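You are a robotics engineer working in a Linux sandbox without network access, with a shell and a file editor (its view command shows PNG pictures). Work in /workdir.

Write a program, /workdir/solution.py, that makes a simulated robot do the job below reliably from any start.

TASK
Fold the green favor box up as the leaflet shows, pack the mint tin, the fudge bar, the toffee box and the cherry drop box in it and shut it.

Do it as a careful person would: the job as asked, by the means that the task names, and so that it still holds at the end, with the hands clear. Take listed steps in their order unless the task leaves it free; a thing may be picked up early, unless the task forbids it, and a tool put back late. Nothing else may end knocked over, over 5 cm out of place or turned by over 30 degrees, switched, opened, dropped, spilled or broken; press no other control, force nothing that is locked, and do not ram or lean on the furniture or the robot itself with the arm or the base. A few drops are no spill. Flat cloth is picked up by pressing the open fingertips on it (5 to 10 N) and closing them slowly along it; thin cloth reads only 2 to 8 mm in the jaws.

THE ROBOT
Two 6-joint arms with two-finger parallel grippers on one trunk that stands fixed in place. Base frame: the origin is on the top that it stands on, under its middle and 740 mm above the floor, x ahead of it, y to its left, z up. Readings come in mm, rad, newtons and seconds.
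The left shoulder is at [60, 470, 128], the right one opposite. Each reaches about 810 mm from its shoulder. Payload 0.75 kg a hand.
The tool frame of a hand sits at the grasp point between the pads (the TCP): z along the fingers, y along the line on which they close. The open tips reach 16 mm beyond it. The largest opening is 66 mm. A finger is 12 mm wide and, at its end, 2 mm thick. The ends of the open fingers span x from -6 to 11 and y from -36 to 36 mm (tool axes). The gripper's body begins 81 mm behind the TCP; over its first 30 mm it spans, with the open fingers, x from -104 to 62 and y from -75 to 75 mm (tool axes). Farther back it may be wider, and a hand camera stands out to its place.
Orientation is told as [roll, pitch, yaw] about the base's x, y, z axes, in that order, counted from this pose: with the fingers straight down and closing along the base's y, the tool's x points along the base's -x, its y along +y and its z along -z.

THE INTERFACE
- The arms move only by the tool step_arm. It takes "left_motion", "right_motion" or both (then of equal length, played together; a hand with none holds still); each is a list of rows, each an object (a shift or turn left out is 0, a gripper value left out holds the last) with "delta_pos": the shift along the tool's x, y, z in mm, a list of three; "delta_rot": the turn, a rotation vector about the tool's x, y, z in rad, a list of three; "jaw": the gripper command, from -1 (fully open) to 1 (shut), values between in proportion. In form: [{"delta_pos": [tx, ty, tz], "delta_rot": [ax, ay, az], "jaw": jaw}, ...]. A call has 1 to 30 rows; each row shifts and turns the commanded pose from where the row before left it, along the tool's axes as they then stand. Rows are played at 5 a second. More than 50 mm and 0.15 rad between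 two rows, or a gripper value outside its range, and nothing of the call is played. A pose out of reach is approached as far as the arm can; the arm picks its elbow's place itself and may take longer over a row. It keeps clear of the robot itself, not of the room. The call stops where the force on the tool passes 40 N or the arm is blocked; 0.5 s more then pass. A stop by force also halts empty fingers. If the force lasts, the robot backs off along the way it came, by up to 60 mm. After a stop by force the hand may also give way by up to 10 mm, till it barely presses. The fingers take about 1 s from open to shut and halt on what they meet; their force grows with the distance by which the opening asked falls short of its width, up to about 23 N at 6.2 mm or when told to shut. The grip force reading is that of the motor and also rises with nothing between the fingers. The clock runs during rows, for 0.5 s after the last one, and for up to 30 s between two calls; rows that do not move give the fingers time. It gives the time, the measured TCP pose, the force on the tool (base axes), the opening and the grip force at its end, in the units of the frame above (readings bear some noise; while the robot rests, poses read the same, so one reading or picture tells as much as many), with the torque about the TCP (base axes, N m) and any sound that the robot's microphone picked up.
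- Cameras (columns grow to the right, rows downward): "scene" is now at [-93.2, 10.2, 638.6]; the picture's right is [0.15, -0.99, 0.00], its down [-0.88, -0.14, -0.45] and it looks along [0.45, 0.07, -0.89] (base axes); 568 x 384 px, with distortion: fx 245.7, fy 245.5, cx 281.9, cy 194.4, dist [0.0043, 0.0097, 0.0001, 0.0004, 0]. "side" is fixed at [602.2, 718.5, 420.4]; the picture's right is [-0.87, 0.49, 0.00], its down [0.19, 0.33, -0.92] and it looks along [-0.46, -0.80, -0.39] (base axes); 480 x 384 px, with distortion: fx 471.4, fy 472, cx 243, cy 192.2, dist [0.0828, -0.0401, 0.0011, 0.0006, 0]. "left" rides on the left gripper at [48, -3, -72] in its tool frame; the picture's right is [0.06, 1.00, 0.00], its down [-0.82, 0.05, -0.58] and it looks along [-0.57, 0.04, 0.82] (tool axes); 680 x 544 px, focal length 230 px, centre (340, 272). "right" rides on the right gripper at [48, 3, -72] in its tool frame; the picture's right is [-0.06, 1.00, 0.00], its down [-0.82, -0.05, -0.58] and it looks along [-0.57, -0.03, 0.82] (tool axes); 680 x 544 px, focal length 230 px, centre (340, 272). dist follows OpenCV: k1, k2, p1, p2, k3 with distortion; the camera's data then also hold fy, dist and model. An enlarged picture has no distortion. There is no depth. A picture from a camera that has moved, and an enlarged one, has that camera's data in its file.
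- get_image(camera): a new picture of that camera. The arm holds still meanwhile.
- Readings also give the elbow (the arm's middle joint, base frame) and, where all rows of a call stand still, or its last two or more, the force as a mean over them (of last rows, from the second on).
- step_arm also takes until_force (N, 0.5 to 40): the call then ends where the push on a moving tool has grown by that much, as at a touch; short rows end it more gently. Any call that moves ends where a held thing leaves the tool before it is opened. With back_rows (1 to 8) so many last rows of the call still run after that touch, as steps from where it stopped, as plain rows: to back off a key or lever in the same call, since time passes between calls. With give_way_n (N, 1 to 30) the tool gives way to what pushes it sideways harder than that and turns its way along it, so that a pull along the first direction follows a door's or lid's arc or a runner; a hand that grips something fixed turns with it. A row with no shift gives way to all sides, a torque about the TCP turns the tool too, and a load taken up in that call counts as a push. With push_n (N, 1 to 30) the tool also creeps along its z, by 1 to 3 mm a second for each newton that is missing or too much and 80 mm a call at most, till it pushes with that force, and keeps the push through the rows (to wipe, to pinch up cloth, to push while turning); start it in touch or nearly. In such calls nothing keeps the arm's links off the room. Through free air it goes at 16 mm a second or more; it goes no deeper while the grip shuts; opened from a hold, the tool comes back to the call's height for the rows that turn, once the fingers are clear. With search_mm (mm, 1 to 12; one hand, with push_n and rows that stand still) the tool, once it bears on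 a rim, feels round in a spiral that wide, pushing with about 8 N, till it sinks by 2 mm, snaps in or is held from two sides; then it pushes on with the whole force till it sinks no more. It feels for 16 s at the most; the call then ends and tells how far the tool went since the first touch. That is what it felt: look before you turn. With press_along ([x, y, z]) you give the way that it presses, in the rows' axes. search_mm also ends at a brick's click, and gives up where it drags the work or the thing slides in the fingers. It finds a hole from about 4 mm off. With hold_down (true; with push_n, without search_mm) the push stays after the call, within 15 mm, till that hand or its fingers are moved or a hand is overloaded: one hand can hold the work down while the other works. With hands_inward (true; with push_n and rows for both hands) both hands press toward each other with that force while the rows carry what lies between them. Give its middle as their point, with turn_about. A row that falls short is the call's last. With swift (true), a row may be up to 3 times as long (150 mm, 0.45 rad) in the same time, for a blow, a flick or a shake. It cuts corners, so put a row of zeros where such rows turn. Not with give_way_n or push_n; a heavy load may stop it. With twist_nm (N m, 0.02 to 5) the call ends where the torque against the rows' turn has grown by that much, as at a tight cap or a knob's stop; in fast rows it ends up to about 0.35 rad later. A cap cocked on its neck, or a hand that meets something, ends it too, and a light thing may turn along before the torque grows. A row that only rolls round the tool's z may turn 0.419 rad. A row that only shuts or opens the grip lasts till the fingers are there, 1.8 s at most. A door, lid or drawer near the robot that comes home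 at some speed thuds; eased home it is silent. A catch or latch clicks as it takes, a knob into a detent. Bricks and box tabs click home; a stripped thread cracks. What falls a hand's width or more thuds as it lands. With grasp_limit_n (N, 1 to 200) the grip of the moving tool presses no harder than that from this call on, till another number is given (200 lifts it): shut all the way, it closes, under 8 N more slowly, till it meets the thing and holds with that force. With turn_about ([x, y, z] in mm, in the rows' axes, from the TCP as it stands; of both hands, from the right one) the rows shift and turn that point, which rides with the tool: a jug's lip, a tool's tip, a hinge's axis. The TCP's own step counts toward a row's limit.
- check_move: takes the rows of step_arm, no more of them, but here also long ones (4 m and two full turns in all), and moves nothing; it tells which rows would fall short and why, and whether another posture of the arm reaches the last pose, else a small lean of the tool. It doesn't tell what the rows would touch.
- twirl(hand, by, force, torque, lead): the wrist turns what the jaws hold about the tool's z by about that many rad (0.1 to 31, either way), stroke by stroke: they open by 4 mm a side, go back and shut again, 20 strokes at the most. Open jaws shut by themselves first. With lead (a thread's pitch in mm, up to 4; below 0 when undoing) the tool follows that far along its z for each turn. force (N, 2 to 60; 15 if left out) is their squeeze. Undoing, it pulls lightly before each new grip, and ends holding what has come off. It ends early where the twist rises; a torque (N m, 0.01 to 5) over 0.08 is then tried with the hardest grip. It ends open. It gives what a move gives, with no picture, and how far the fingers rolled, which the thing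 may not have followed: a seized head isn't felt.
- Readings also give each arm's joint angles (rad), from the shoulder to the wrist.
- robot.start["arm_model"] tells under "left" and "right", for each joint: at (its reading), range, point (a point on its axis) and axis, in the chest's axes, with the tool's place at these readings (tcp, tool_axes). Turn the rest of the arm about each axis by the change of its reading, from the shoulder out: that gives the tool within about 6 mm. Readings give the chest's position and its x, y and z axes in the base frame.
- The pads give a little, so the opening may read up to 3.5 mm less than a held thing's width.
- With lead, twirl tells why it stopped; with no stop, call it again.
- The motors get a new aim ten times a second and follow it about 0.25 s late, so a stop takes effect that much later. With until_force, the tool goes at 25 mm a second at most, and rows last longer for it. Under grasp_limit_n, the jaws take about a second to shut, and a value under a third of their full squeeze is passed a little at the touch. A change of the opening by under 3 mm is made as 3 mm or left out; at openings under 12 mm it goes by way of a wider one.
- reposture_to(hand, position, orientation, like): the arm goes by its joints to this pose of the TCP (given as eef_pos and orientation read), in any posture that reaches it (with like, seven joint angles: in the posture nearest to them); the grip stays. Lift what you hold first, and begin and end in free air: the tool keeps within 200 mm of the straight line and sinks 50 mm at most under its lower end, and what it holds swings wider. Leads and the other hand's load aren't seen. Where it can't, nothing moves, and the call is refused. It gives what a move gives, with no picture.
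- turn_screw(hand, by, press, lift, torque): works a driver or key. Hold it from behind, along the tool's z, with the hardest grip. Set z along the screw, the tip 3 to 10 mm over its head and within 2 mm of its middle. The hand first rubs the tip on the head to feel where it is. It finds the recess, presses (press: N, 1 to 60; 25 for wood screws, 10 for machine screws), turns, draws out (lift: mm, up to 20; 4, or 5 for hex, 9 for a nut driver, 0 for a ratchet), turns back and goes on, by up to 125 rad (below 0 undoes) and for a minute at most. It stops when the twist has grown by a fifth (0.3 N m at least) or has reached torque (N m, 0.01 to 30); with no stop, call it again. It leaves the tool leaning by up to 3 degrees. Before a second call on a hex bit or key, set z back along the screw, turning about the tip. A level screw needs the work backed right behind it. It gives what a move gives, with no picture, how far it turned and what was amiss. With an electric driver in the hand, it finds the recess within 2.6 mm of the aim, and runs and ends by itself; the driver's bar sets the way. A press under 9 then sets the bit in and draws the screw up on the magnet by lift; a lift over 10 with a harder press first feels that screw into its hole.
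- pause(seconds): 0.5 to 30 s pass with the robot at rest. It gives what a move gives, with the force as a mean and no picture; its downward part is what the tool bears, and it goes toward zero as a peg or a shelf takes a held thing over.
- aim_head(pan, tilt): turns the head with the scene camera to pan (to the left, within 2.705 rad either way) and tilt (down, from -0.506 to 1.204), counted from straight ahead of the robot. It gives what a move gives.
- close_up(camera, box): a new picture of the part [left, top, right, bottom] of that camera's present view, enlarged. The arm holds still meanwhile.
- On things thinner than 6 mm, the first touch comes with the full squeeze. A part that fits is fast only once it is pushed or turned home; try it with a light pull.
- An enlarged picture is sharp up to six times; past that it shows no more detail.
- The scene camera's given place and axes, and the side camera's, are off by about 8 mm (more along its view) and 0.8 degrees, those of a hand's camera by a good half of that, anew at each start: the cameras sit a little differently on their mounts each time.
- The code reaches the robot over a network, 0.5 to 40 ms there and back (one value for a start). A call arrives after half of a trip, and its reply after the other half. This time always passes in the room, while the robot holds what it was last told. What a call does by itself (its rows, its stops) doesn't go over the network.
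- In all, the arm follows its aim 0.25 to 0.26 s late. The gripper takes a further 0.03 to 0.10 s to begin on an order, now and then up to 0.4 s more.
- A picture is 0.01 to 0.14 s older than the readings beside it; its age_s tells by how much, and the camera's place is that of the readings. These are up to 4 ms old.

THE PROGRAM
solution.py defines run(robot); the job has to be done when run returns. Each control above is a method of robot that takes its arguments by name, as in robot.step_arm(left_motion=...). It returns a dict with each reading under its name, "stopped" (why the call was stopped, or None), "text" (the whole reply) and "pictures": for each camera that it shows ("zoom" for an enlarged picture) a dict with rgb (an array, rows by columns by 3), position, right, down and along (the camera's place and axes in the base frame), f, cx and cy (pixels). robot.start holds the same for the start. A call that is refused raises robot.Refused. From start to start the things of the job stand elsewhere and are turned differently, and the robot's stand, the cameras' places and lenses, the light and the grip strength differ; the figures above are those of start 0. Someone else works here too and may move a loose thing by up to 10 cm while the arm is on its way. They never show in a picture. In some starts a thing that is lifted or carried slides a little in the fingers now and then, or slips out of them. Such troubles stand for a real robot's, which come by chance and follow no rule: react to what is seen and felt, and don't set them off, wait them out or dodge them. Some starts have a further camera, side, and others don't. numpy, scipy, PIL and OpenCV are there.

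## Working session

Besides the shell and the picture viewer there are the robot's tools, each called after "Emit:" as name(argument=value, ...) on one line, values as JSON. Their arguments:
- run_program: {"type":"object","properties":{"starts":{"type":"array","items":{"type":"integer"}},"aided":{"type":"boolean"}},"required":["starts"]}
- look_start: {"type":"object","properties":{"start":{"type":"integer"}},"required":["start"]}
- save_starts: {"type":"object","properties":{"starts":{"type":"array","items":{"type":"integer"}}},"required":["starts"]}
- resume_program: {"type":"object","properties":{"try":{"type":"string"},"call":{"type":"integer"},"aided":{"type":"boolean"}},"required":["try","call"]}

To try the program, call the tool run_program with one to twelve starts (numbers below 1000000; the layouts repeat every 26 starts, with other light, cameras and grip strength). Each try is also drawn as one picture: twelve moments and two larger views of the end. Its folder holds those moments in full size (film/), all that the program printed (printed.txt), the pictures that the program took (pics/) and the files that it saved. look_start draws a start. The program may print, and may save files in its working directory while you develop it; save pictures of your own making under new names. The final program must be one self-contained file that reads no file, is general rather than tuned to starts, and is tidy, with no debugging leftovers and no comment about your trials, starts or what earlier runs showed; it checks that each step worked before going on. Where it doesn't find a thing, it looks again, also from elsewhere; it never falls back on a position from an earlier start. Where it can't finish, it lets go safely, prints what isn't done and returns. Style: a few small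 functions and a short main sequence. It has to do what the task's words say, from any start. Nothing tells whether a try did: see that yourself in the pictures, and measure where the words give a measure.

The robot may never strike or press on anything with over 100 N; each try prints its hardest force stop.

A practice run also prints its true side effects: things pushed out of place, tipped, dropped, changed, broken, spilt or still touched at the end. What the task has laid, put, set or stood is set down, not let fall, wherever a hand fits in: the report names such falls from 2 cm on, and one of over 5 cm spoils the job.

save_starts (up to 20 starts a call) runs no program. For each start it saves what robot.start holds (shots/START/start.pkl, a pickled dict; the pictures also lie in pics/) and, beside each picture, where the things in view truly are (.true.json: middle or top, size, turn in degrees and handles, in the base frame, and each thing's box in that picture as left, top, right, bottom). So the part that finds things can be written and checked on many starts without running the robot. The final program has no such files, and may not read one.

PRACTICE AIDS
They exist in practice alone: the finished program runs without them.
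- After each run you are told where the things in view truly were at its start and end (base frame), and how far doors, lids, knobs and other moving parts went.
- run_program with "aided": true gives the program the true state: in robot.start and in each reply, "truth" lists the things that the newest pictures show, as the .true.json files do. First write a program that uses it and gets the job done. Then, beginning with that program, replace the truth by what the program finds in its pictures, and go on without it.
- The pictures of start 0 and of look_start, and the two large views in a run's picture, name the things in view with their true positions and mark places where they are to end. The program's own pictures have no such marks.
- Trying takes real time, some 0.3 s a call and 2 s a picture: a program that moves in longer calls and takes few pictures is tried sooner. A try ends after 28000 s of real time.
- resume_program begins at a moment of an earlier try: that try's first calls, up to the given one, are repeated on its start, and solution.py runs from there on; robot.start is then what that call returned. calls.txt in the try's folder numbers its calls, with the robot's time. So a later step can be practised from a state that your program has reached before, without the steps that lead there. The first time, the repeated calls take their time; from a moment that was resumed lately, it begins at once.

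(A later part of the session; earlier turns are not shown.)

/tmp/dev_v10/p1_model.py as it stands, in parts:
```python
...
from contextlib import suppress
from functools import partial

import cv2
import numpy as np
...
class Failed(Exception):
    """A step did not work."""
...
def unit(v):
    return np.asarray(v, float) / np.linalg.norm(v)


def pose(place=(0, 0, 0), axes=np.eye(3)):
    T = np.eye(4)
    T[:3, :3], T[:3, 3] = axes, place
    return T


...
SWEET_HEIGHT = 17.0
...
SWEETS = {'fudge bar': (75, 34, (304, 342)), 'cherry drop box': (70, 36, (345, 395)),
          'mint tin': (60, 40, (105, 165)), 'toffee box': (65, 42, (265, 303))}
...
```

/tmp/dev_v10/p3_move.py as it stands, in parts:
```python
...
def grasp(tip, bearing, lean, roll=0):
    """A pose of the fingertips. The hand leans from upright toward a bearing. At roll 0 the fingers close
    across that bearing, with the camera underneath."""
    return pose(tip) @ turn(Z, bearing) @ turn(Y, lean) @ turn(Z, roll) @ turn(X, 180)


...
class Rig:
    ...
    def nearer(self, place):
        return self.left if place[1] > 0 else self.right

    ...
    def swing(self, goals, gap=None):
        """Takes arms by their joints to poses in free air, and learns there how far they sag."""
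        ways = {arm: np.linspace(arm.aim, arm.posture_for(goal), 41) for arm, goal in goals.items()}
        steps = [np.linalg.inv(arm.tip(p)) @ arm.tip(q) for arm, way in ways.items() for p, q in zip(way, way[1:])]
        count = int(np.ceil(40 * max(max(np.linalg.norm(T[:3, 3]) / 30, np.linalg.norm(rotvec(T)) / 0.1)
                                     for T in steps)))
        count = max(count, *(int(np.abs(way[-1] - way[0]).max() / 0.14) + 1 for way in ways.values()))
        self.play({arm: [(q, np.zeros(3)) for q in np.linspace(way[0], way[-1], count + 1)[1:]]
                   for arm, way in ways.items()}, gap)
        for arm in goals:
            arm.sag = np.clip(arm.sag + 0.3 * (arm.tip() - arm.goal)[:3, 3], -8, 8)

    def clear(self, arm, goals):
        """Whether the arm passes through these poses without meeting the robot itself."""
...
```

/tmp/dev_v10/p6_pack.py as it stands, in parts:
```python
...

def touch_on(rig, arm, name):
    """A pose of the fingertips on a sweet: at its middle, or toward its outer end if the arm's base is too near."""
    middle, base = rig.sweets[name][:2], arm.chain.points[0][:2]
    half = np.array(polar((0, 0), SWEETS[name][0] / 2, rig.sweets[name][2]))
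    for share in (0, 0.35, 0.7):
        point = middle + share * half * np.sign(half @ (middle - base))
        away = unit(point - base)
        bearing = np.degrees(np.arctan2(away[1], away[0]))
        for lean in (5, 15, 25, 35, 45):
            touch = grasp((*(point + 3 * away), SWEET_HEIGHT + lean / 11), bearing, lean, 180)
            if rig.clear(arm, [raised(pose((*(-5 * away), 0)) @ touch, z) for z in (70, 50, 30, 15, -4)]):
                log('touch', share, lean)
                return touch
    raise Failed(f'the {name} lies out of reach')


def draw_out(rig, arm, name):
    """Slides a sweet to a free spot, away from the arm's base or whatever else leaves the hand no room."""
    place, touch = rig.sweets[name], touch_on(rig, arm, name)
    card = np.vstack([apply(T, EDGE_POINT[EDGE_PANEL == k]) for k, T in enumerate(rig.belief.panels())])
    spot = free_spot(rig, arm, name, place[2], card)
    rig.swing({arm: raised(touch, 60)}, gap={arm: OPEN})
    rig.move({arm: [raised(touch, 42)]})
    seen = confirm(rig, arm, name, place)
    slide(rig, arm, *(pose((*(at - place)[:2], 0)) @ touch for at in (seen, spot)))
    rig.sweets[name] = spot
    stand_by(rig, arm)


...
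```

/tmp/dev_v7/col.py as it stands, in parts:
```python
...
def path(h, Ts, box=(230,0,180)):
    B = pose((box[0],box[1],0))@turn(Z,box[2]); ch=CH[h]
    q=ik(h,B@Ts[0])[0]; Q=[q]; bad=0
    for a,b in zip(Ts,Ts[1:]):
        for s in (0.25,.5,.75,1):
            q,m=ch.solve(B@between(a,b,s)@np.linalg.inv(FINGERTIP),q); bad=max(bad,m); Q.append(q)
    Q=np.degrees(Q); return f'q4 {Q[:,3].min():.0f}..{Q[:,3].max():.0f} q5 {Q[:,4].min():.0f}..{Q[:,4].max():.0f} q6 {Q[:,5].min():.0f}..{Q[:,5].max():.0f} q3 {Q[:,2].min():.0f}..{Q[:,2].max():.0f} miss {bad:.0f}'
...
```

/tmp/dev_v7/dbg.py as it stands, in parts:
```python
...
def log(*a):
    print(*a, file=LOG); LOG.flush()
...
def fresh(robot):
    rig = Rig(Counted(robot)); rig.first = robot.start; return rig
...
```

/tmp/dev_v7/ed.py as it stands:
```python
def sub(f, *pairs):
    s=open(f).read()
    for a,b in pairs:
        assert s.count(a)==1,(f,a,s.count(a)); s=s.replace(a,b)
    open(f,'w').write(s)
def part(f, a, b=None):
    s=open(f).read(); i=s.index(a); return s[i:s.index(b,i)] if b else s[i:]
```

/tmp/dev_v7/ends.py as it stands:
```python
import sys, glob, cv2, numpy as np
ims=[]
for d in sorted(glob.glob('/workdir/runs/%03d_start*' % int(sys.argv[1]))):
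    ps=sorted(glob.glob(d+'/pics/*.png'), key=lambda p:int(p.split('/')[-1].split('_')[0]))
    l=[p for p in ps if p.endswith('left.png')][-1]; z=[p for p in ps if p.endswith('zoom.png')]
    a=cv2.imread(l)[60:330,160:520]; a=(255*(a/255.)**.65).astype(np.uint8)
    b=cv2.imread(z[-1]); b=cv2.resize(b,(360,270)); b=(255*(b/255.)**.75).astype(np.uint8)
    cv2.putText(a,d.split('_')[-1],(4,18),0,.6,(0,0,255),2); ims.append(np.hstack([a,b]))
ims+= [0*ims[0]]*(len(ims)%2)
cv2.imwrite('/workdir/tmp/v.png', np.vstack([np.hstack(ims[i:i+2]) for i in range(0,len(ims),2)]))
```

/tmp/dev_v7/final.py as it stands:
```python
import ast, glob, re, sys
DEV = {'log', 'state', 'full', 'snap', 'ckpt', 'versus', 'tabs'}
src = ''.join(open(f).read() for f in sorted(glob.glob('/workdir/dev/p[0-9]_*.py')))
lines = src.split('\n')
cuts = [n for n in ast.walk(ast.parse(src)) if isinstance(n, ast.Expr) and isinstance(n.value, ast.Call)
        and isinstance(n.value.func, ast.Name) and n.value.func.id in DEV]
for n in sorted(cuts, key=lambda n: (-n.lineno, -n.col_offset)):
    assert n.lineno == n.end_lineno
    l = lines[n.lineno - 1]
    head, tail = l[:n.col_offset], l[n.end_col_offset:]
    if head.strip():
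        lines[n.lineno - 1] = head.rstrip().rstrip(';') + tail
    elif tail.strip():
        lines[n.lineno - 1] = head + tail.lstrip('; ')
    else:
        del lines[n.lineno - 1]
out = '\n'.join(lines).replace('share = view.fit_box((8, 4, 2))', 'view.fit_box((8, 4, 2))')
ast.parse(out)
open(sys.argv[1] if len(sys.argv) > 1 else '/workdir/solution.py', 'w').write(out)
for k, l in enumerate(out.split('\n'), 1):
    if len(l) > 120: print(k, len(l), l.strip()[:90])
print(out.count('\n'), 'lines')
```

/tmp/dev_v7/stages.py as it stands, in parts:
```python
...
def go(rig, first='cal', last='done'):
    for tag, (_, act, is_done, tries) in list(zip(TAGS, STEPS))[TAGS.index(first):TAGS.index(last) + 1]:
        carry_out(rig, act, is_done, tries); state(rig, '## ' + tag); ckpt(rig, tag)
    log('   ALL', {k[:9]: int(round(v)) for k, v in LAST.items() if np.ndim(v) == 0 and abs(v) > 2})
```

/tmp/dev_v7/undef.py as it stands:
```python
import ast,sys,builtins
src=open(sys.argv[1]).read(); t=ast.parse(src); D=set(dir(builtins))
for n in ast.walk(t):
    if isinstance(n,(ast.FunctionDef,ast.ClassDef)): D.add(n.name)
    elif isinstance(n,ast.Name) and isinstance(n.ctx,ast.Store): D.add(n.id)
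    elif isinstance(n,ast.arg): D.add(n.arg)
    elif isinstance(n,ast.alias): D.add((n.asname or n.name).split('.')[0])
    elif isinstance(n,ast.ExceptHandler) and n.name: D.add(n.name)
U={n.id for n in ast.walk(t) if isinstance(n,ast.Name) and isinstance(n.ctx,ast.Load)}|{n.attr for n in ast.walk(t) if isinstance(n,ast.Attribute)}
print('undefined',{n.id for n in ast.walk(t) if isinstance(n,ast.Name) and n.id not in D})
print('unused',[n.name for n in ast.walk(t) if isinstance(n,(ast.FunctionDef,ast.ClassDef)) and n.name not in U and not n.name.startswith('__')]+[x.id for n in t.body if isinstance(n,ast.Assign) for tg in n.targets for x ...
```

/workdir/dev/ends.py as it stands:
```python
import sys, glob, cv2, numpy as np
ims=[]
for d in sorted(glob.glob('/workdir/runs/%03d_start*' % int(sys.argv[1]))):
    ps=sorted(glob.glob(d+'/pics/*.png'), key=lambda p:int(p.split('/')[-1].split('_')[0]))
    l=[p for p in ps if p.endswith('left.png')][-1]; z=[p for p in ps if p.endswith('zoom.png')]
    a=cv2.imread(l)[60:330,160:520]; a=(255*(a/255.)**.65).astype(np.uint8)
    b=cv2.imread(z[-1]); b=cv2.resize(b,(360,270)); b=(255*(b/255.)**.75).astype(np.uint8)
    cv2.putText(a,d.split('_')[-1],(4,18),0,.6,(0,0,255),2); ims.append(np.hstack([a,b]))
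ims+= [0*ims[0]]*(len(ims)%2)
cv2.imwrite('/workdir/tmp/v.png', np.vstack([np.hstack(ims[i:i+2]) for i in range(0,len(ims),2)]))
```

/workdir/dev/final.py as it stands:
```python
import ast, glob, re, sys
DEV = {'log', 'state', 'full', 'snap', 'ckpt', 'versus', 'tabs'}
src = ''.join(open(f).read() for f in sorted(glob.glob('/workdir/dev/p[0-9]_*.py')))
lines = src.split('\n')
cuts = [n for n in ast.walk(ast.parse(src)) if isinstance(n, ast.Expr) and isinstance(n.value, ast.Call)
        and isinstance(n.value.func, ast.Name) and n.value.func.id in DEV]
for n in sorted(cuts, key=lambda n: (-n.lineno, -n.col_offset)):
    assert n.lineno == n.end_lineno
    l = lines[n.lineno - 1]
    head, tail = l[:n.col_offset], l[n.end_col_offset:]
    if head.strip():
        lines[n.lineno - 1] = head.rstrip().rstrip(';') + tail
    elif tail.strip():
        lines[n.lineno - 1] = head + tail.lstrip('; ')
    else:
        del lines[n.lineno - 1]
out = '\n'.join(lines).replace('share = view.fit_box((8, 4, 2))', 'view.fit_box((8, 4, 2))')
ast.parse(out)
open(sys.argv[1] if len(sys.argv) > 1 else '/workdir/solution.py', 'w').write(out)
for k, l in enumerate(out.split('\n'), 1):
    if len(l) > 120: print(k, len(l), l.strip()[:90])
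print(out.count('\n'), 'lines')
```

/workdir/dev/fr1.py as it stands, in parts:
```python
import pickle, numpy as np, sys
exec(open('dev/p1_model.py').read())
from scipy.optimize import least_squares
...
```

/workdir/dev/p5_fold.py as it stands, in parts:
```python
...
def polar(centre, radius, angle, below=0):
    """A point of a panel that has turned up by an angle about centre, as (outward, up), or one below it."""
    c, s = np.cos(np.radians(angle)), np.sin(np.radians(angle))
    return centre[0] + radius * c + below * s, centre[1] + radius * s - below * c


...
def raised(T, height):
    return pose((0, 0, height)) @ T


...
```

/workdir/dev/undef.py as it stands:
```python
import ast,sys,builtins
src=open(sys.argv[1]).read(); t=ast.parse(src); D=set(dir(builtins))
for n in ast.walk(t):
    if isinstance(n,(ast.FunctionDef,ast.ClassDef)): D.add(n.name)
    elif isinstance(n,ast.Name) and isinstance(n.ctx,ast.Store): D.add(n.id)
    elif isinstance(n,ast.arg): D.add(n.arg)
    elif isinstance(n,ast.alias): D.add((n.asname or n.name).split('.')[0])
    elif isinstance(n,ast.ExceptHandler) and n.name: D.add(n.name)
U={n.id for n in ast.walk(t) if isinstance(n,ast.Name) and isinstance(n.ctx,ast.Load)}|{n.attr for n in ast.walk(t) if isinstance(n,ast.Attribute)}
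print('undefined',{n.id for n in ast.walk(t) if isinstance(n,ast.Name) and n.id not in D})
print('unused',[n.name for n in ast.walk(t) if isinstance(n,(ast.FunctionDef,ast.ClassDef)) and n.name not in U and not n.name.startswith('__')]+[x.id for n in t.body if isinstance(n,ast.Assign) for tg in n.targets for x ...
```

```bash
cd /workdir; grep -n "^import\|^from" dev/p1_model.py; python3 - <<'E'
import sys; sys.path.insert(0,'dev')
from ed import sub, part
f='dev/p6_pack.py'
old=part(f,"def touch_on(","def draw_out(")
sub(f,(old,'''def touch_on(rig, arm, name):
    """A pose of the fingertips on a sweet. The nearer the arm's base is, the more the hand leans and the
    farther out on the sweet it touches. A pose with room to spare is preferred."""
    middle, base = rig.sweets[name][:2], arm.chain.points[0][:2]
    half = np.array(polar((0, 0), SWEETS[name][0] / 2, rig.sweets[name][2]))
    options = sorted(product((0, 0.35, 0.7), (5, 15, 25, 35, 45)), key=lambda option: 60 * option[0] + option[1])
    for spare, (share, lean) in product((14, 9, 5), options):
        point = middle + share * half * np.sign(half @ (middle - base))
        away = unit(point - base)
        touch = grasp((*(point + 3 * away), SWEET_HEIGHT + lean / 11), np.degrees(np.arctan2(*away[::-1])), lean, 180)
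        if rig.clear(arm, [raised(pose((*(-spare * away), 0)) @ touch, z) for z in (70, 50, 30, 15, -0.8 * spare)]):
            log('touch', spare, share, lean)
            return touch
    raise Failed(f'the {name} lies out of reach')


'''))
sub('dev/p3_move.py',("[:3, 3], -8, 8)","[:3, 3], -20, 20)"))
sub('dev/p1_model.py',("from functools import partial\n","from functools import partial\nfrom itertools import product\n"))
E
dev/mk.sh <<'E'
def experiment(robot):
    rig = fresh(robot); go(rig, 'cal', 'cal')
    for p in [(72,339,111),(77,316,61),(133,328,146),(81,330,-154),(35,307,-125),(107,-317,-98),(80,-299,0),(116,-332,-158),(19,-356,116),(40,-352,15),(150,-385,140),(185,-470,90),(190,-470,0)]:
        rig.sweets = {'mint tin': np.array(p, float)}; arm = rig.nearer(p); log(p, round(np.hypot(*(p[:2] - arm.chain.points[0][:2]))))
        try: touch_on(rig, arm, 'mint tin')
        except Failed as e: log(e)
E
```

```text
6:import re
7:from contextlib import suppress
8:from functools import partial
10:import cv2
11:import numpy as np
12:from scipy.ndimage import gaussian_filter, map_coordinates
13:from scipy.optimize import minimize
14:from scipy.spatial.transform import Rotation
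```

Emit:
run_program(starts=[839499], aided=true)

```text
start 839499: the program ran to its end; ended at 32 s after 68 calls; force stops 0; side effects: none; picture: runs/107_start839499/film.png
truly, at the start (base frame, mm): green favor box middle [264.0, -20.0, 2.0], turned 66.0 degrees; mint tin middle [285.0, -310.0, 9.0], turned -92.0 degrees; green favor box inside top [260.0, -19.0, 3.0], turned 66.0 degrees; fudge bar middle [313.0, -438.0, 9.0], turned -135.0 degrees; toffee box middle [54.0, 249.0, 9.0], turned -58.0 degrees; cherry drop box middle [202.0, 362.0, 9.0], turned -98.0 degrees; green favor box right wall top middle [325.0, 117.0, 2.0], turned to 0.0 degrees (shut 90.0, open 0.0); green favor box right inner wall middle [337.0, 144.0, 2.0], turned to 0.0 degrees (shut 90.0, open 0.0); green favor box right outer wall middle [313.0, 90.0, 2.0], turned to -0.0 degrees (shut 90.0, open 0.0); green favor box right front ear middle [382.0, 51.0, 2.0], turned to -0.0 degrees (shut 90.0, open 0.0); green favor box right back ear middle [237.0, 116.0, 2.0], turned to 0.0 degrees (shut 90.0, open 0.0); green favor box left front ear middle [290.0, -156.0, 2.0], turned to -0.0 degrees (shut 90.0, open 0.0); green favor box left inner wall middle [191.0, -184.0, 2.0], turned to 0.0 degrees (shut 90.0, open 0.0); green favor box left wall top middle [203.0, -157.0, 2.0], turned to 0.0 degrees (shut 90.0, open 0.0); green favor box front wall middle [337.0, -53.0, 2.0], turned to 0.0 degrees (shut 90.0, open 0.0); green favor box left outer wall middle [215.0, -130.0, 2.0], turned to -0.0 degrees (shut 90.0, open 0.0)
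truly, at the end (base frame, mm): green favor box middle [264.0, -20.0, 2.0], turned 66.0 degrees; mint tin middle [285.0, -310.0, 9.0], turned -92.0 degrees; green favor box inside top [260.0, -19.0, 3.0], turned 66.0 degrees; fudge bar middle [313.0, -438.0, 9.0], turned -135.0 degrees; toffee box middle [54.0, 249.0, 9.0], turned -58.0 degrees; cherry drop box middle [202.0, 362.0, 9.0], turned -98.0 degrees; green favor box left front ear middle [290.0, -156.0, 2.0], turned to -0.0 degrees (shut 90.0, open 0.0); green favor box left inner wall middle [191.0, -184.0, 2.0], turned to 0.0 degrees (shut 90.0, open 0.0); green favor box right inner wall middle [337.0, 144.0, 2.0], turned to 0.0 degrees (shut 90.0, open 0.0); green favor box left wall top middle [203.0, -157.0, 2.0], turned to 0.0 degrees (shut 90.0, open 0.0); green favor box right wall top middle [325.0, 117.0, 2.0], turned to 0.0 degrees (shut 90.0, open 0.0); green favor box left outer wall middle [215.0, -130.0, 2.0], turned to -0.0 degrees (shut 90.0, open 0.0); green favor box right back ear middle [237.0, 116.0, 2.0], turned to 0.0 degrees (shut 90.0, open 0.0); green favor box right outer wall middle [313.0, 90.0, 2.0], turned to -0.0 degrees (shut 90.0, open 0.0); green favor box right lid wing middle [158.0, 137.0, 2.0], turned to 0.0 degrees (shut 90.0, open 0.0); green favor box front wall middle [337.0, -53.0, 2.0], turned to 0.0 degrees (shut 90.0, open 0.0)
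truly, parts that move: green favor box right wall top turns from 90 (shut) to 0 (open) degrees: 0 at the start, 0 to 0 on the way, 0 at the end; green favor box right inner wall turns from 90 (shut) to 0 (open) degrees: 0 at the start, 0 to 0 on the way, 0 at the end; green favor box right outer wall turns from 90 (shut) to 0 (open) degrees: -0 at the start, -0 to -0 on the way, -0 at the end; green favor box right front ear turns from 90 (shut) to 0 (open) degrees: -0 at the start, -0 to -0 on the way, -0 at the end; green favor box right back ear turns from 90 (shut) to 0 (open) degrees: 0 at the start, 0 to 0 on the way, 0 at the end; green favor box left front ear turns from 90 (shut) to 0 (open) degrees: -0 at the start, -0 to -0 on the way, -0 at the end; green favor box left inner wall turns from 90 (shut) to 0 (open) degrees: 0 at the start, 0 to 0 on the way, 0 at the end; green favor box left wall top turns from 90 (shut) to 0 (open) degrees: 0 at the start, 0 to 0 on the way, 0 at the end
```

```bash
cd /workdir; cp /tmp/final_v10.py solution.py; sed -n '/CKPT cal/,$p' runs/107_start839499/log.txt | cut -c1-200 | paste - -; grep -h "^touch" runs/*/log.txt | sort | uniq -c
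```

```text
CKPT cal call 24 t 29.3	   ALL {}
(72, 339, 111) 132	touch 14 0 15
(77, 316, 61) 155	touch 14 0 5
(133, 328, 146) 160	touch 14 0 5
(81, 330, -154) 142	touch 14 0 5
(35, 307, -125) 165	touch 14 0 5
(107, -317, -98) 160	touch 14 0 5
(80, -299, 0) 172	touch 14 0 5
(116, -332, -158) 149	touch 14 0 5
(19, -356, 116) 121	touch 14 0.35 15
(40, -352, 15) 119	touch 14 0.35 15
(150, -385, 140) 124	touch 14 0.7 35
(185, -470, 90) 125	touch 14 0 45
(190, -470, 0) 130	touch 14 0 15
      1 touch      L[ 0.9 59.7  6.9] e[ 0.9 -0.3  0.7] F[1 0 1] g0 R[ 81.  -47.    6.5] e[6.5 3.  0.7] F[ 9 10  4] g66 | box[223.0, -10.0, 2.0]y3t0
      1 touch      L[-8.2  3.   5.9] e[1.8 3.  0.9] F[-4 -1 22] g66 R[ 83.5 -18.   19.7] e[1.6 0.  1.1] F[12 10  1] g66 | box[224.0, -11.0, 2.0]y3t0
      1 touch      L[-9.  12.1 10.6] e[1.  2.1 5.6] F[ 0 -1 24] g65 R[113.4 -21.4   2.7] e[3.9 0.6 2.7] F[ 9  6 -1] g0 | box[223.0, -11.0, 2.0]y3t0
      1 touch      L[-9.9  1.7  5.6] e[0.1 1.7 0.6] F[-2 -1 20] g66 R[ 84.1 -22.4  19.8] e[1.2 0.6 0.3] F[10 10  0] g66 | box[223.0, -11.0, 2.0]y3t0
      2 touch 0 15
      1 touch 0 25
      1 touch 0 35
     22 touch 0 5
      1 touch 0.35 15
      1 touch 0.35 25
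      2 touch 14 0 15
      1 touch 14 0 45
      7 touch 14 0 5
      2 touch 14 0.35 15
      1 touch 14 0.7 35
```

```bash
cd /workdir; python3 dev/final.py; python3 dev/undef.py solution.py; cp solution.py /tmp/final_v11.py; mkdir -p /tmp/dev_v11; cp dev/p*.py /tmp/dev_v11/; diff /tmp/final_v10.py solution.py; python3 dev/ends.py 105
```

```text
1725 lines
undefined set()
unused ['run']
8a9
> from itertools import product
704c705
<             arm.sag = np.clip(arm.sag + 0.3 * (arm.tip() - arm.goal)[:3, 3], -8, 8)
---
>             arm.sag = np.clip(arm.sag + 0.3 * (arm.tip() - arm.goal)[:3, 3], -20, 20)
1313c1314,1315
<     """A pose of the fingertips on a sweet: at its middle, or toward its outer end if the arm's base is too near."""
---
>     """A pose of the fingertips on a sweet. The nearer the arm's base is, the more the hand leans and the
>     farther out on the sweet it touches. A pose with room to spare is preferred."""
1316c1318,1319
<     for share in (0, 0.35, 0.7):
---
>     options = sorted(product((0, 0.35, 0.7), (5, 15, 25, 35, 45)), key=lambda option: 60 * option[0] + option[1])
>     for spare, (share, lean) in product((14, 9, 5), options):
1319,1323c1322,1324
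<         bearing = np.degrees(np.arctan2(away[1], away[0]))
<         for lean in (5, 15, 25, 35, 45):
<             touch = grasp((*(point + 3 * away), SWEET_HEIGHT + lean / 11), bearing, lean, 180)
<             if rig.clear(arm, [raised(pose((*(-5 * away), 0)) @ touch, z) for z in (70, 50, 30, 15, -4)]):
<                 return touch
---
>         touch = grasp((*(point + 3 * away), SWEET_HEIGHT + lean / 11), np.degrees(np.arctan2(*away[::-1])), lean, 180)
>         if rig.clear(arm, [raised(pose((*(-spare * away), 0)) @ touch, z) for z in (70, 50, 30, 15, -0.8 * spare)]):
>             return touch
```

View /workdir/tmp/v.png

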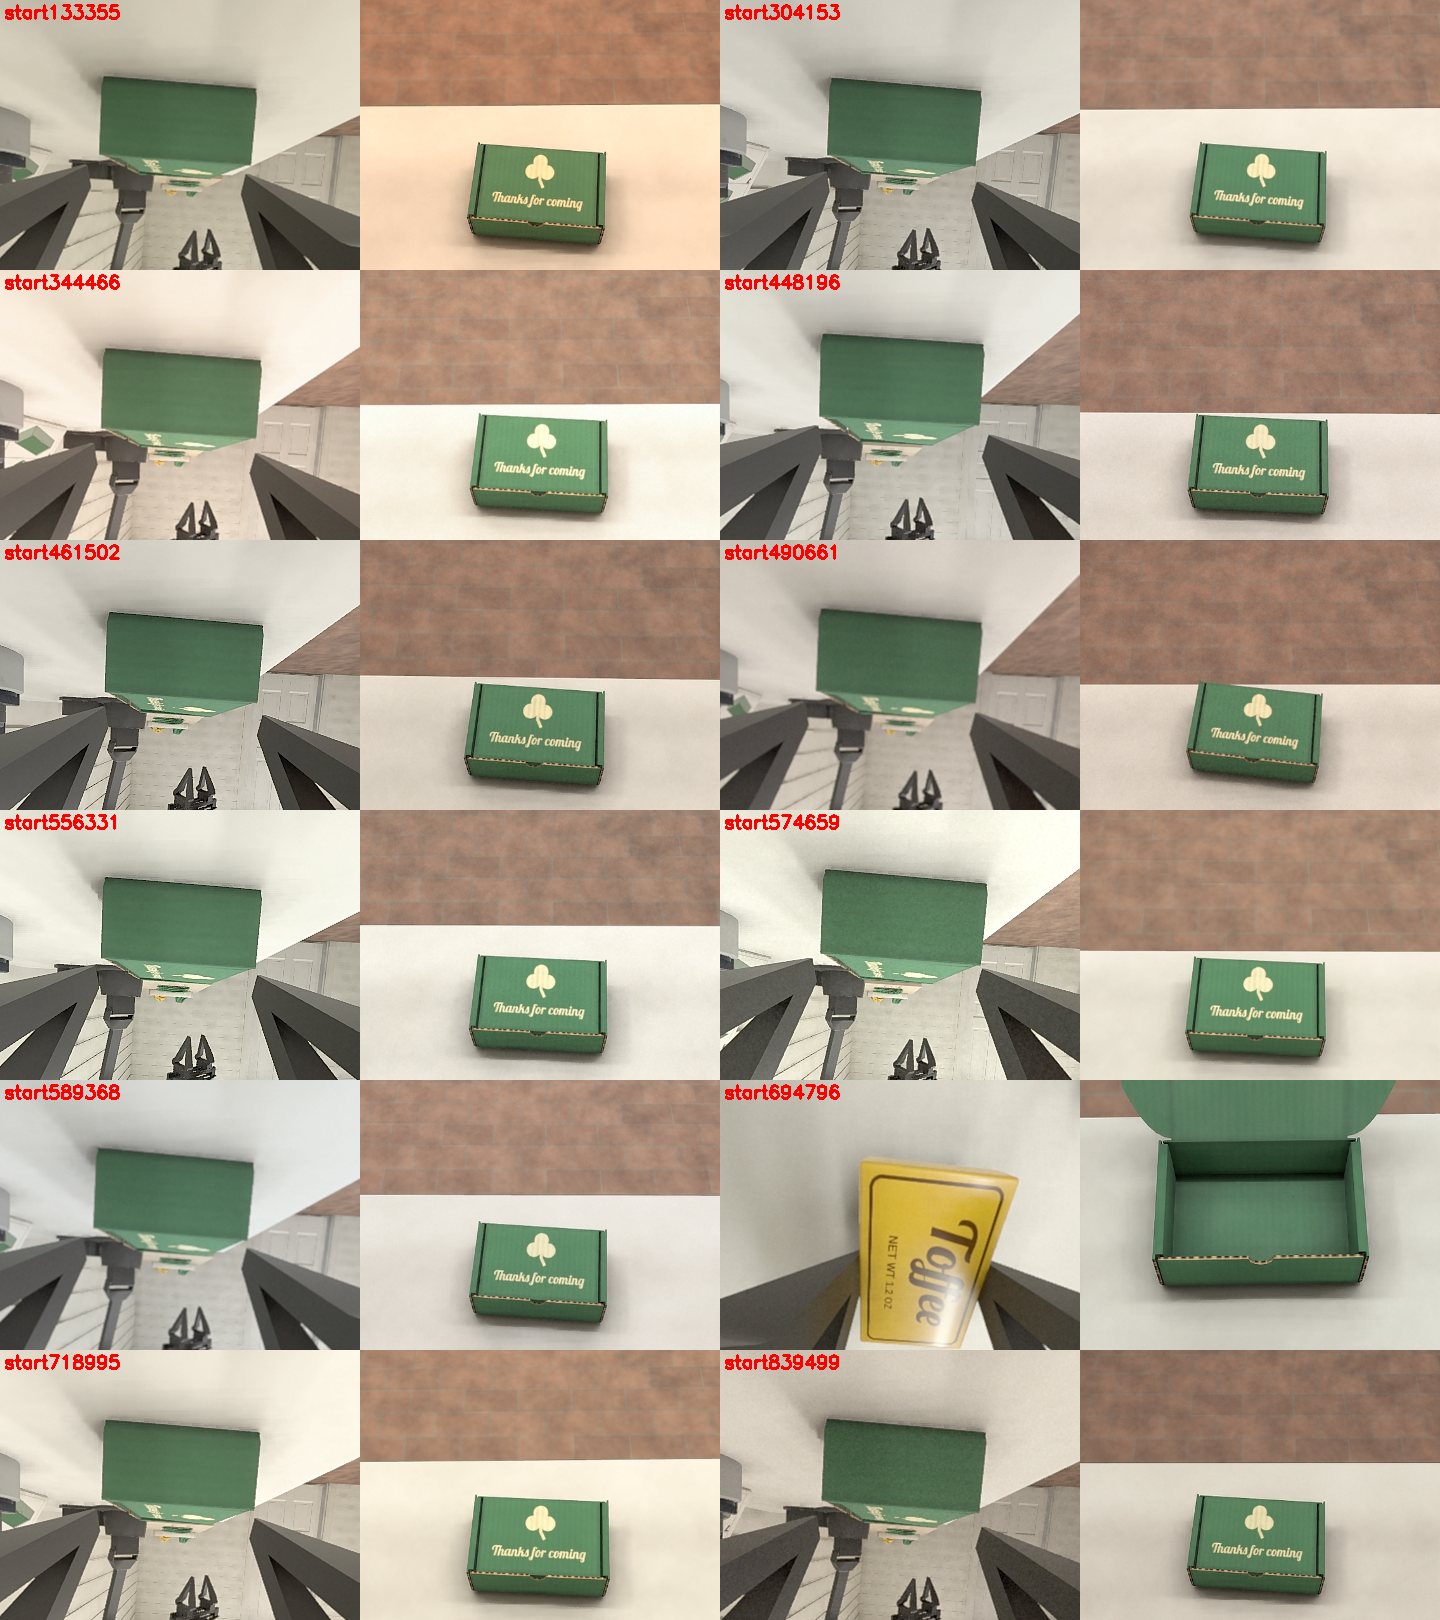

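Emit:
run_program(starts=[694796,322185,621260,835478,139801,970538,683286,360823,864799,784304,475180,807349])

```text
start 694796: the program ran to its end; ended at 832 s after 594 calls; force stops 0; side effects: none; picture: runs/108_start694796/film.png
truly, at the start (base frame, mm): green favor box middle [223.0, -11.0, 2.0], turned 93.0 degrees; mint tin middle [26.0, -306.0, 9.0], turned 116.0 degrees; green favor box inside top [219.0, -11.0, 3.0], turned 93.0 degrees; fudge bar middle [167.0, -274.0, 9.0], turned -66.0 degrees; toffee box middle [62.0, 231.0, 9.0], turned -8.0 degrees; cherry drop box middle [72.0, 339.0, 9.0], turned 111.0 degrees; green favor box right front ear middle [296.0, 107.0, 2.0], turned to -0.0 degrees (shut 90.0, open 0.0); green favor box left front ear middle [308.0, -120.0, 2.0], turned to -0.0 degrees (shut 90.0, open 0.0); green favor box right outer wall middle [216.0, 109.0, 2.0], turned to -0.0 degrees (shut 90.0, open 0.0); green favor box right wall top middle [215.0, 139.0, 2.0], turned to 0.0 degrees (shut 90.0, open 0.0); green favor box right inner wall middle [213.0, 168.0, 2.0], turned to 0.0 degrees (shut 90.0, open 0.0); green favor box left inner wall middle [233.0, -190.0, 2.0], turned to 0.0 degrees (shut 90.0, open 0.0); green favor box front wall middle [303.0, -7.0, 2.0], turned to 0.0 degrees (shut 90.0, open 0.0); green favor box left wall top middle [231.0, -161.0, 2.0], turned to 0.0 degrees (shut 90.0, open 0.0); green favor box left outer wall middle [230.0, -131.0, 2.0], turned to -0.0 degrees (shut 90.0, open 0.0); green favor box right back ear middle [138.0, 98.0, 2.0], turned to 0.0 degrees (shut 90.0, open 0.0)
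truly, at the end (base frame, mm): green favor box middle [236.0, 4.0, 2.0], turned -93.0 degrees; mint tin middle [265.0, -42.0, 12.0], turned 87.0 degrees; green favor box inside top [240.0, 3.0, 3.0], turned -93.0 degrees; fudge bar middle [272.0, 39.0, 12.0], turned -93.0 degrees; toffee box middle [228.0, 46.0, 12.0], turned -94.0 degrees; cherry drop box middle [221.0, -35.0, 12.0], turned 87.0 degrees; green favor box left wall top middle [240.0, 94.0, 55.0], turned to 90.7 degrees (shut 90.0, open 0.0); green favor box right wall top middle [231.0, -86.0, 55.0], turned to 90.8 degrees (shut 90.0, open 0.0); green favor box left outer wall middle [240.0, 97.0, 28.0], turned to 89.5 degrees (shut 90.0, open 0.0); green favor box left back ear middle [270.0, 92.0, 26.0], turned to 89.5 degrees (shut 90.0, open 0.0); green favor box right back ear middle [261.0, -88.0, 26.0], turned to 89.5 degrees (shut 90.0, open 0.0); green favor box left lid wing middle [239.0, 86.0, 34.0], turned to 88.7 degrees (shut 90.0, open 0.0); green favor box left inner wall middle [240.0, 90.0, 28.0], turned to 88.5 degrees (shut 90.0, open 0.0); green favor box right outer wall middle [231.0, -90.0, 28.0], turned to 89.5 degrees (shut 90.0, open 0.0); green favor box left front ear middle [209.0, 95.0, 27.0], turned to 89.5 degrees (shut 90.0, open 0.0); green favor box right inner wall middle [231.0, -83.0, 28.0], turned to 88.5 degrees (shut 90.0, open 0.0)
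truly, parts that move: green favor box right front ear turns from 90 (shut) to 0 (open) degrees: -0 at the start, -43.9 to 156.5 on the way, 89.5 at the end; green favor box left front ear turns from 90 (shut) to 0 (open) degrees: -0 at the start, -43.9 to 155.1 on the way, 89.5 at the end; green favor box right outer wall turns from 90 (shut) to 0 (open) degrees: -0 at the start, -0 to 90.5 on the way, 89.5 at the end; green favor box right wall top turns from 90 (shut) to 0 (open) degrees: 0 at the start, 0 to 98.8 on the way, 90.8 at the end; green favor box right inner wall turns from 90 (shut) to 0 (open) degrees: 0 at the start, 0 to 109.8 on the way, 88.5 at the end; green favor box left inner wall turns from 90 (shut) to 0 (open) degrees: 0 at the start, 0 to 109.7 on the way, 88.5 at the end; green favor box front wall turns from 90 (shut) to 0 (open) degrees: 0 at the start, 0 to 150.7 on the way, 89 at the end; green favor box left wall top turns from 90 (shut) to 0 (open) degrees: 0 at the start, 0 to 98.9 on the way, 90.7 at the end
Trouble: the mint tin had to be drawn clear first
Trouble: the toffee box is not where it was
Trouble: the cherry drop box had to be drawn clear first
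The box is folded, packed and shut.

start 322185: the program ran to its end; ended at 763 s after 500 calls; force stops 0; side effects: none; picture: runs/108_start322185/film.png
truly, at the start (base frame, mm): green favor box middle [246.0, 55.0, 2.0], turned 97.0 degrees; mint tin middle [312.0, -305.0, 9.0], turned 10.0 degrees; green favor box inside top [242.0, 54.0, 3.0], turned 97.0 degrees; fudge bar middle [221.0, -240.0, 9.0], turned -165.0 degrees; toffee box middle [316.0, 339.0, 9.0], turned 43.0 degrees; cherry drop box middle [86.0, 256.0, 9.0], turned -15.0 degrees; green favor box left front ear middle [339.0, -48.0, 2.0], turned to -0.0 degrees (shut 90.0, open 0.0); green favor box right front ear middle [311.0, 177.0, 2.0], turned to -0.0 degrees (shut 90.0, open 0.0); green favor box left wall top middle [265.0, -94.0, 2.0], turned to 0.0 degrees (shut 90.0, open 0.0); green favor box left outer wall middle [261.0, -64.0, 2.0], turned to -0.0 degrees (shut 90.0, open 0.0); green favor box left inner wall middle [268.0, -123.0, 2.0], turned to 0.0 degrees (shut 90.0, open 0.0); green favor box right outer wall middle [231.0, 174.0, 2.0], turned to -0.0 degrees (shut 90.0, open 0.0); green favor box front wall middle [326.0, 65.0, 2.0], turned to 0.0 degrees (shut 90.0, open 0.0); green favor box right wall top middle [227.0, 203.0, 2.0], turned to 0.0 degrees (shut 90.0, open 0.0); green favor box right inner wall middle [224.0, 232.0, 2.0], turned to 0.0 degrees (shut 90.0, open 0.0); green favor box left back ear middle [182.0, -68.0, 2.0], turned to 0.0 degrees (shut 90.0, open 0.0)
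truly, at the end (base frame, mm): green favor box middle [231.0, -1.0, 2.0], turned -93.0 degrees; mint tin middle [261.0, -45.0, 12.0], turned 87.0 degrees; green favor box inside top [235.0, -1.0, 3.0], turned -93.0 degrees; fudge bar middle [267.0, 34.0, 12.0], turned -93.0 degrees; toffee box middle [223.0, 43.0, 12.0], turned 87.0 degrees; cherry drop box middle [219.0, -38.0, 12.0], turned -92.0 degrees; green favor box left wall top middle [235.0, 89.0, 55.0], turned to 90.0 degrees (shut 90.0, open 0.0); green favor box right wall top middle [226.0, -91.0, 55.0], turned to 90.7 degrees (shut 90.0, open 0.0); green favor box right back ear middle [256.0, -92.0, 26.0], turned to 89.5 degrees (shut 90.0, open 0.0); green favor box left outer wall middle [235.0, 92.0, 28.0], turned to 89.5 degrees (shut 90.0, open 0.0); green favor box left back ear middle [265.0, 88.0, 26.0], turned to 89.5 degrees (shut 90.0, open 0.0); green favor box right outer wall middle [226.0, -94.0, 28.0], turned to 89.5 degrees (shut 90.0, open 0.0); green favor box left inner wall middle [235.0, 85.0, 29.0], turned to 89.2 degrees (shut 90.0, open 0.0); green favor box left lid wing middle [235.0, 81.0, 33.0], turned to 88.8 degrees (shut 90.0, open 0.0); green favor box right inner wall middle [227.0, -87.0, 28.0], turned to 88.6 degrees (shut 90.0, open 0.0); green favor box right lid wing middle [227.0, -83.0, 33.0], turned to 88.8 degrees (shut 90.0, open 0.0)
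truly, parts that move: green favor box left front ear turns from 90 (shut) to 0 (open) degrees: -0 at the start, -31.2 to 154.2 on the way, 89.5 at the end; green favor box right front ear turns from 90 (shut) to 0 (open) degrees: -0 at the start, -31.2 to 156.3 on the way, 89.5 at the end; green favor box left wall top turns from 90 (shut) to 0 (open) degrees: 0 at the start, 0 to 99.2 on the way, 90 at the end; green favor box left outer wall turns from 90 (shut) to 0 (open) degrees: -0 at the start, -0.1 to 90.5 on the way, 89.5 at the end; green favor box left inner wall turns from 90 (shut) to 0 (open) degrees: 0 at the start, 0 to 109.9 on the way, 89.2 at the end; green favor box right outer wall turns from 90 (shut) to 0 (open) degrees: -0 at the start, -0 to 90.5 on the way, 89.5 at the end; green favor box front wall turns from 90 (shut) to 0 (open) degrees: 0 at the start, 0 to 147.6 on the way, 89 at the end; green favor box right wall top turns from 90 (shut) to 0 (open) degrees: 0 at the start, 0 to 99.3 on the way, 90.7 at the end
The box is folded, packed and shut.

start 621260: the program ran to its end; ended at 812 s after 568 calls; force stops 0; side effects: none; picture: runs/108_start621260/film.png
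truly, at the start (base frame, mm): green favor box middle [208.0, -30.0, 2.0], turned 90.0 degrees; mint tin middle [233.0, -315.0, 9.0], turned -48.0 degrees; green favor box inside top [204.0, -30.0, 3.0], turned 90.0 degrees; fudge bar middle [142.0, -334.0, 9.0], turned -105.0 degrees; toffee box middle [117.0, 328.0, 9.0], turned -106.0 degrees; cherry drop box middle [78.0, 213.0, 9.0], turned -122.0 degrees; green favor box right front ear middle [287.0, 84.0, 2.0], turned to -0.0 degrees (shut 90.0, open 0.0); green favor box front wall middle [289.0, -29.0, 2.0], turned to 0.0 degrees (shut 90.0, open 0.0); green favor box right outer wall middle [208.0, 90.0, 2.0], turned to -0.0 degrees (shut 90.0, open 0.0); green favor box right wall top middle [207.0, 120.0, 2.0], turned to 0.0 degrees (shut 90.0, open 0.0); green favor box right inner wall middle [207.0, 149.0, 2.0], turned to 0.0 degrees (shut 90.0, open 0.0); green favor box left front ear middle [288.0, -143.0, 2.0], turned to -0.0 degrees (shut 90.0, open 0.0); green favor box right back ear middle [128.0, 83.0, 2.0], turned to 0.0 degrees (shut 90.0, open 0.0); green favor box left wall top middle [209.0, -180.0, 2.0], turned to 0.0 degrees (shut 90.0, open 0.0); green favor box left inner wall middle [210.0, -209.0, 2.0], turned to 0.0 degrees (shut 90.0, open 0.0); green favor box left outer wall middle [209.0, -150.0, 2.0], turned to -0.0 degrees (shut 90.0, open 0.0)
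truly, at the end (base frame, mm): green favor box middle [250.0, 6.0, 2.0], turned -95.0 degrees; mint tin middle [279.0, -40.0, 12.0], turned -95.0 degrees; green favor box inside top [254.0, 6.0, 3.0], turned -95.0 degrees; fudge bar middle [288.0, 37.0, 12.0], turned -94.0 degrees; toffee box middle [245.0, 47.0, 12.0], turned -94.0 degrees; cherry drop box middle [236.0, -29.0, 12.0], turned -95.0 degrees; green favor box left wall top middle [258.0, 96.0, 55.0], turned to 90.1 degrees (shut 90.0, open 0.0); green favor box right wall top middle [243.0, -84.0, 55.0], turned to 90.9 degrees (shut 90.0, open 0.0); green favor box left outer wall middle [258.0, 99.0, 28.0], turned to 89.5 degrees (shut 90.0, open 0.0); green favor box left back ear middle [288.0, 94.0, 26.0], turned to 89.5 degrees (shut 90.0, open 0.0); green favor box right back ear middle [273.0, -86.0, 26.0], turned to 89.5 degrees (shut 90.0, open 0.0); green favor box left inner wall middle [257.0, 92.0, 29.0], turned to 89.1 degrees (shut 90.0, open 0.0); green favor box left lid wing middle [257.0, 88.0, 33.0], turned to 88.8 degrees (shut 90.0, open 0.0); green favor box left front ear middle [227.0, 99.0, 27.0], turned to 89.5 degrees (shut 90.0, open 0.0); green favor box right outer wall middle [243.0, -87.0, 28.0], turned to 89.5 degrees (shut 90.0, open 0.0); green favor box right inner wall middle [243.0, -80.0, 28.0], turned to 88.3 degrees (shut 90.0, open 0.0)
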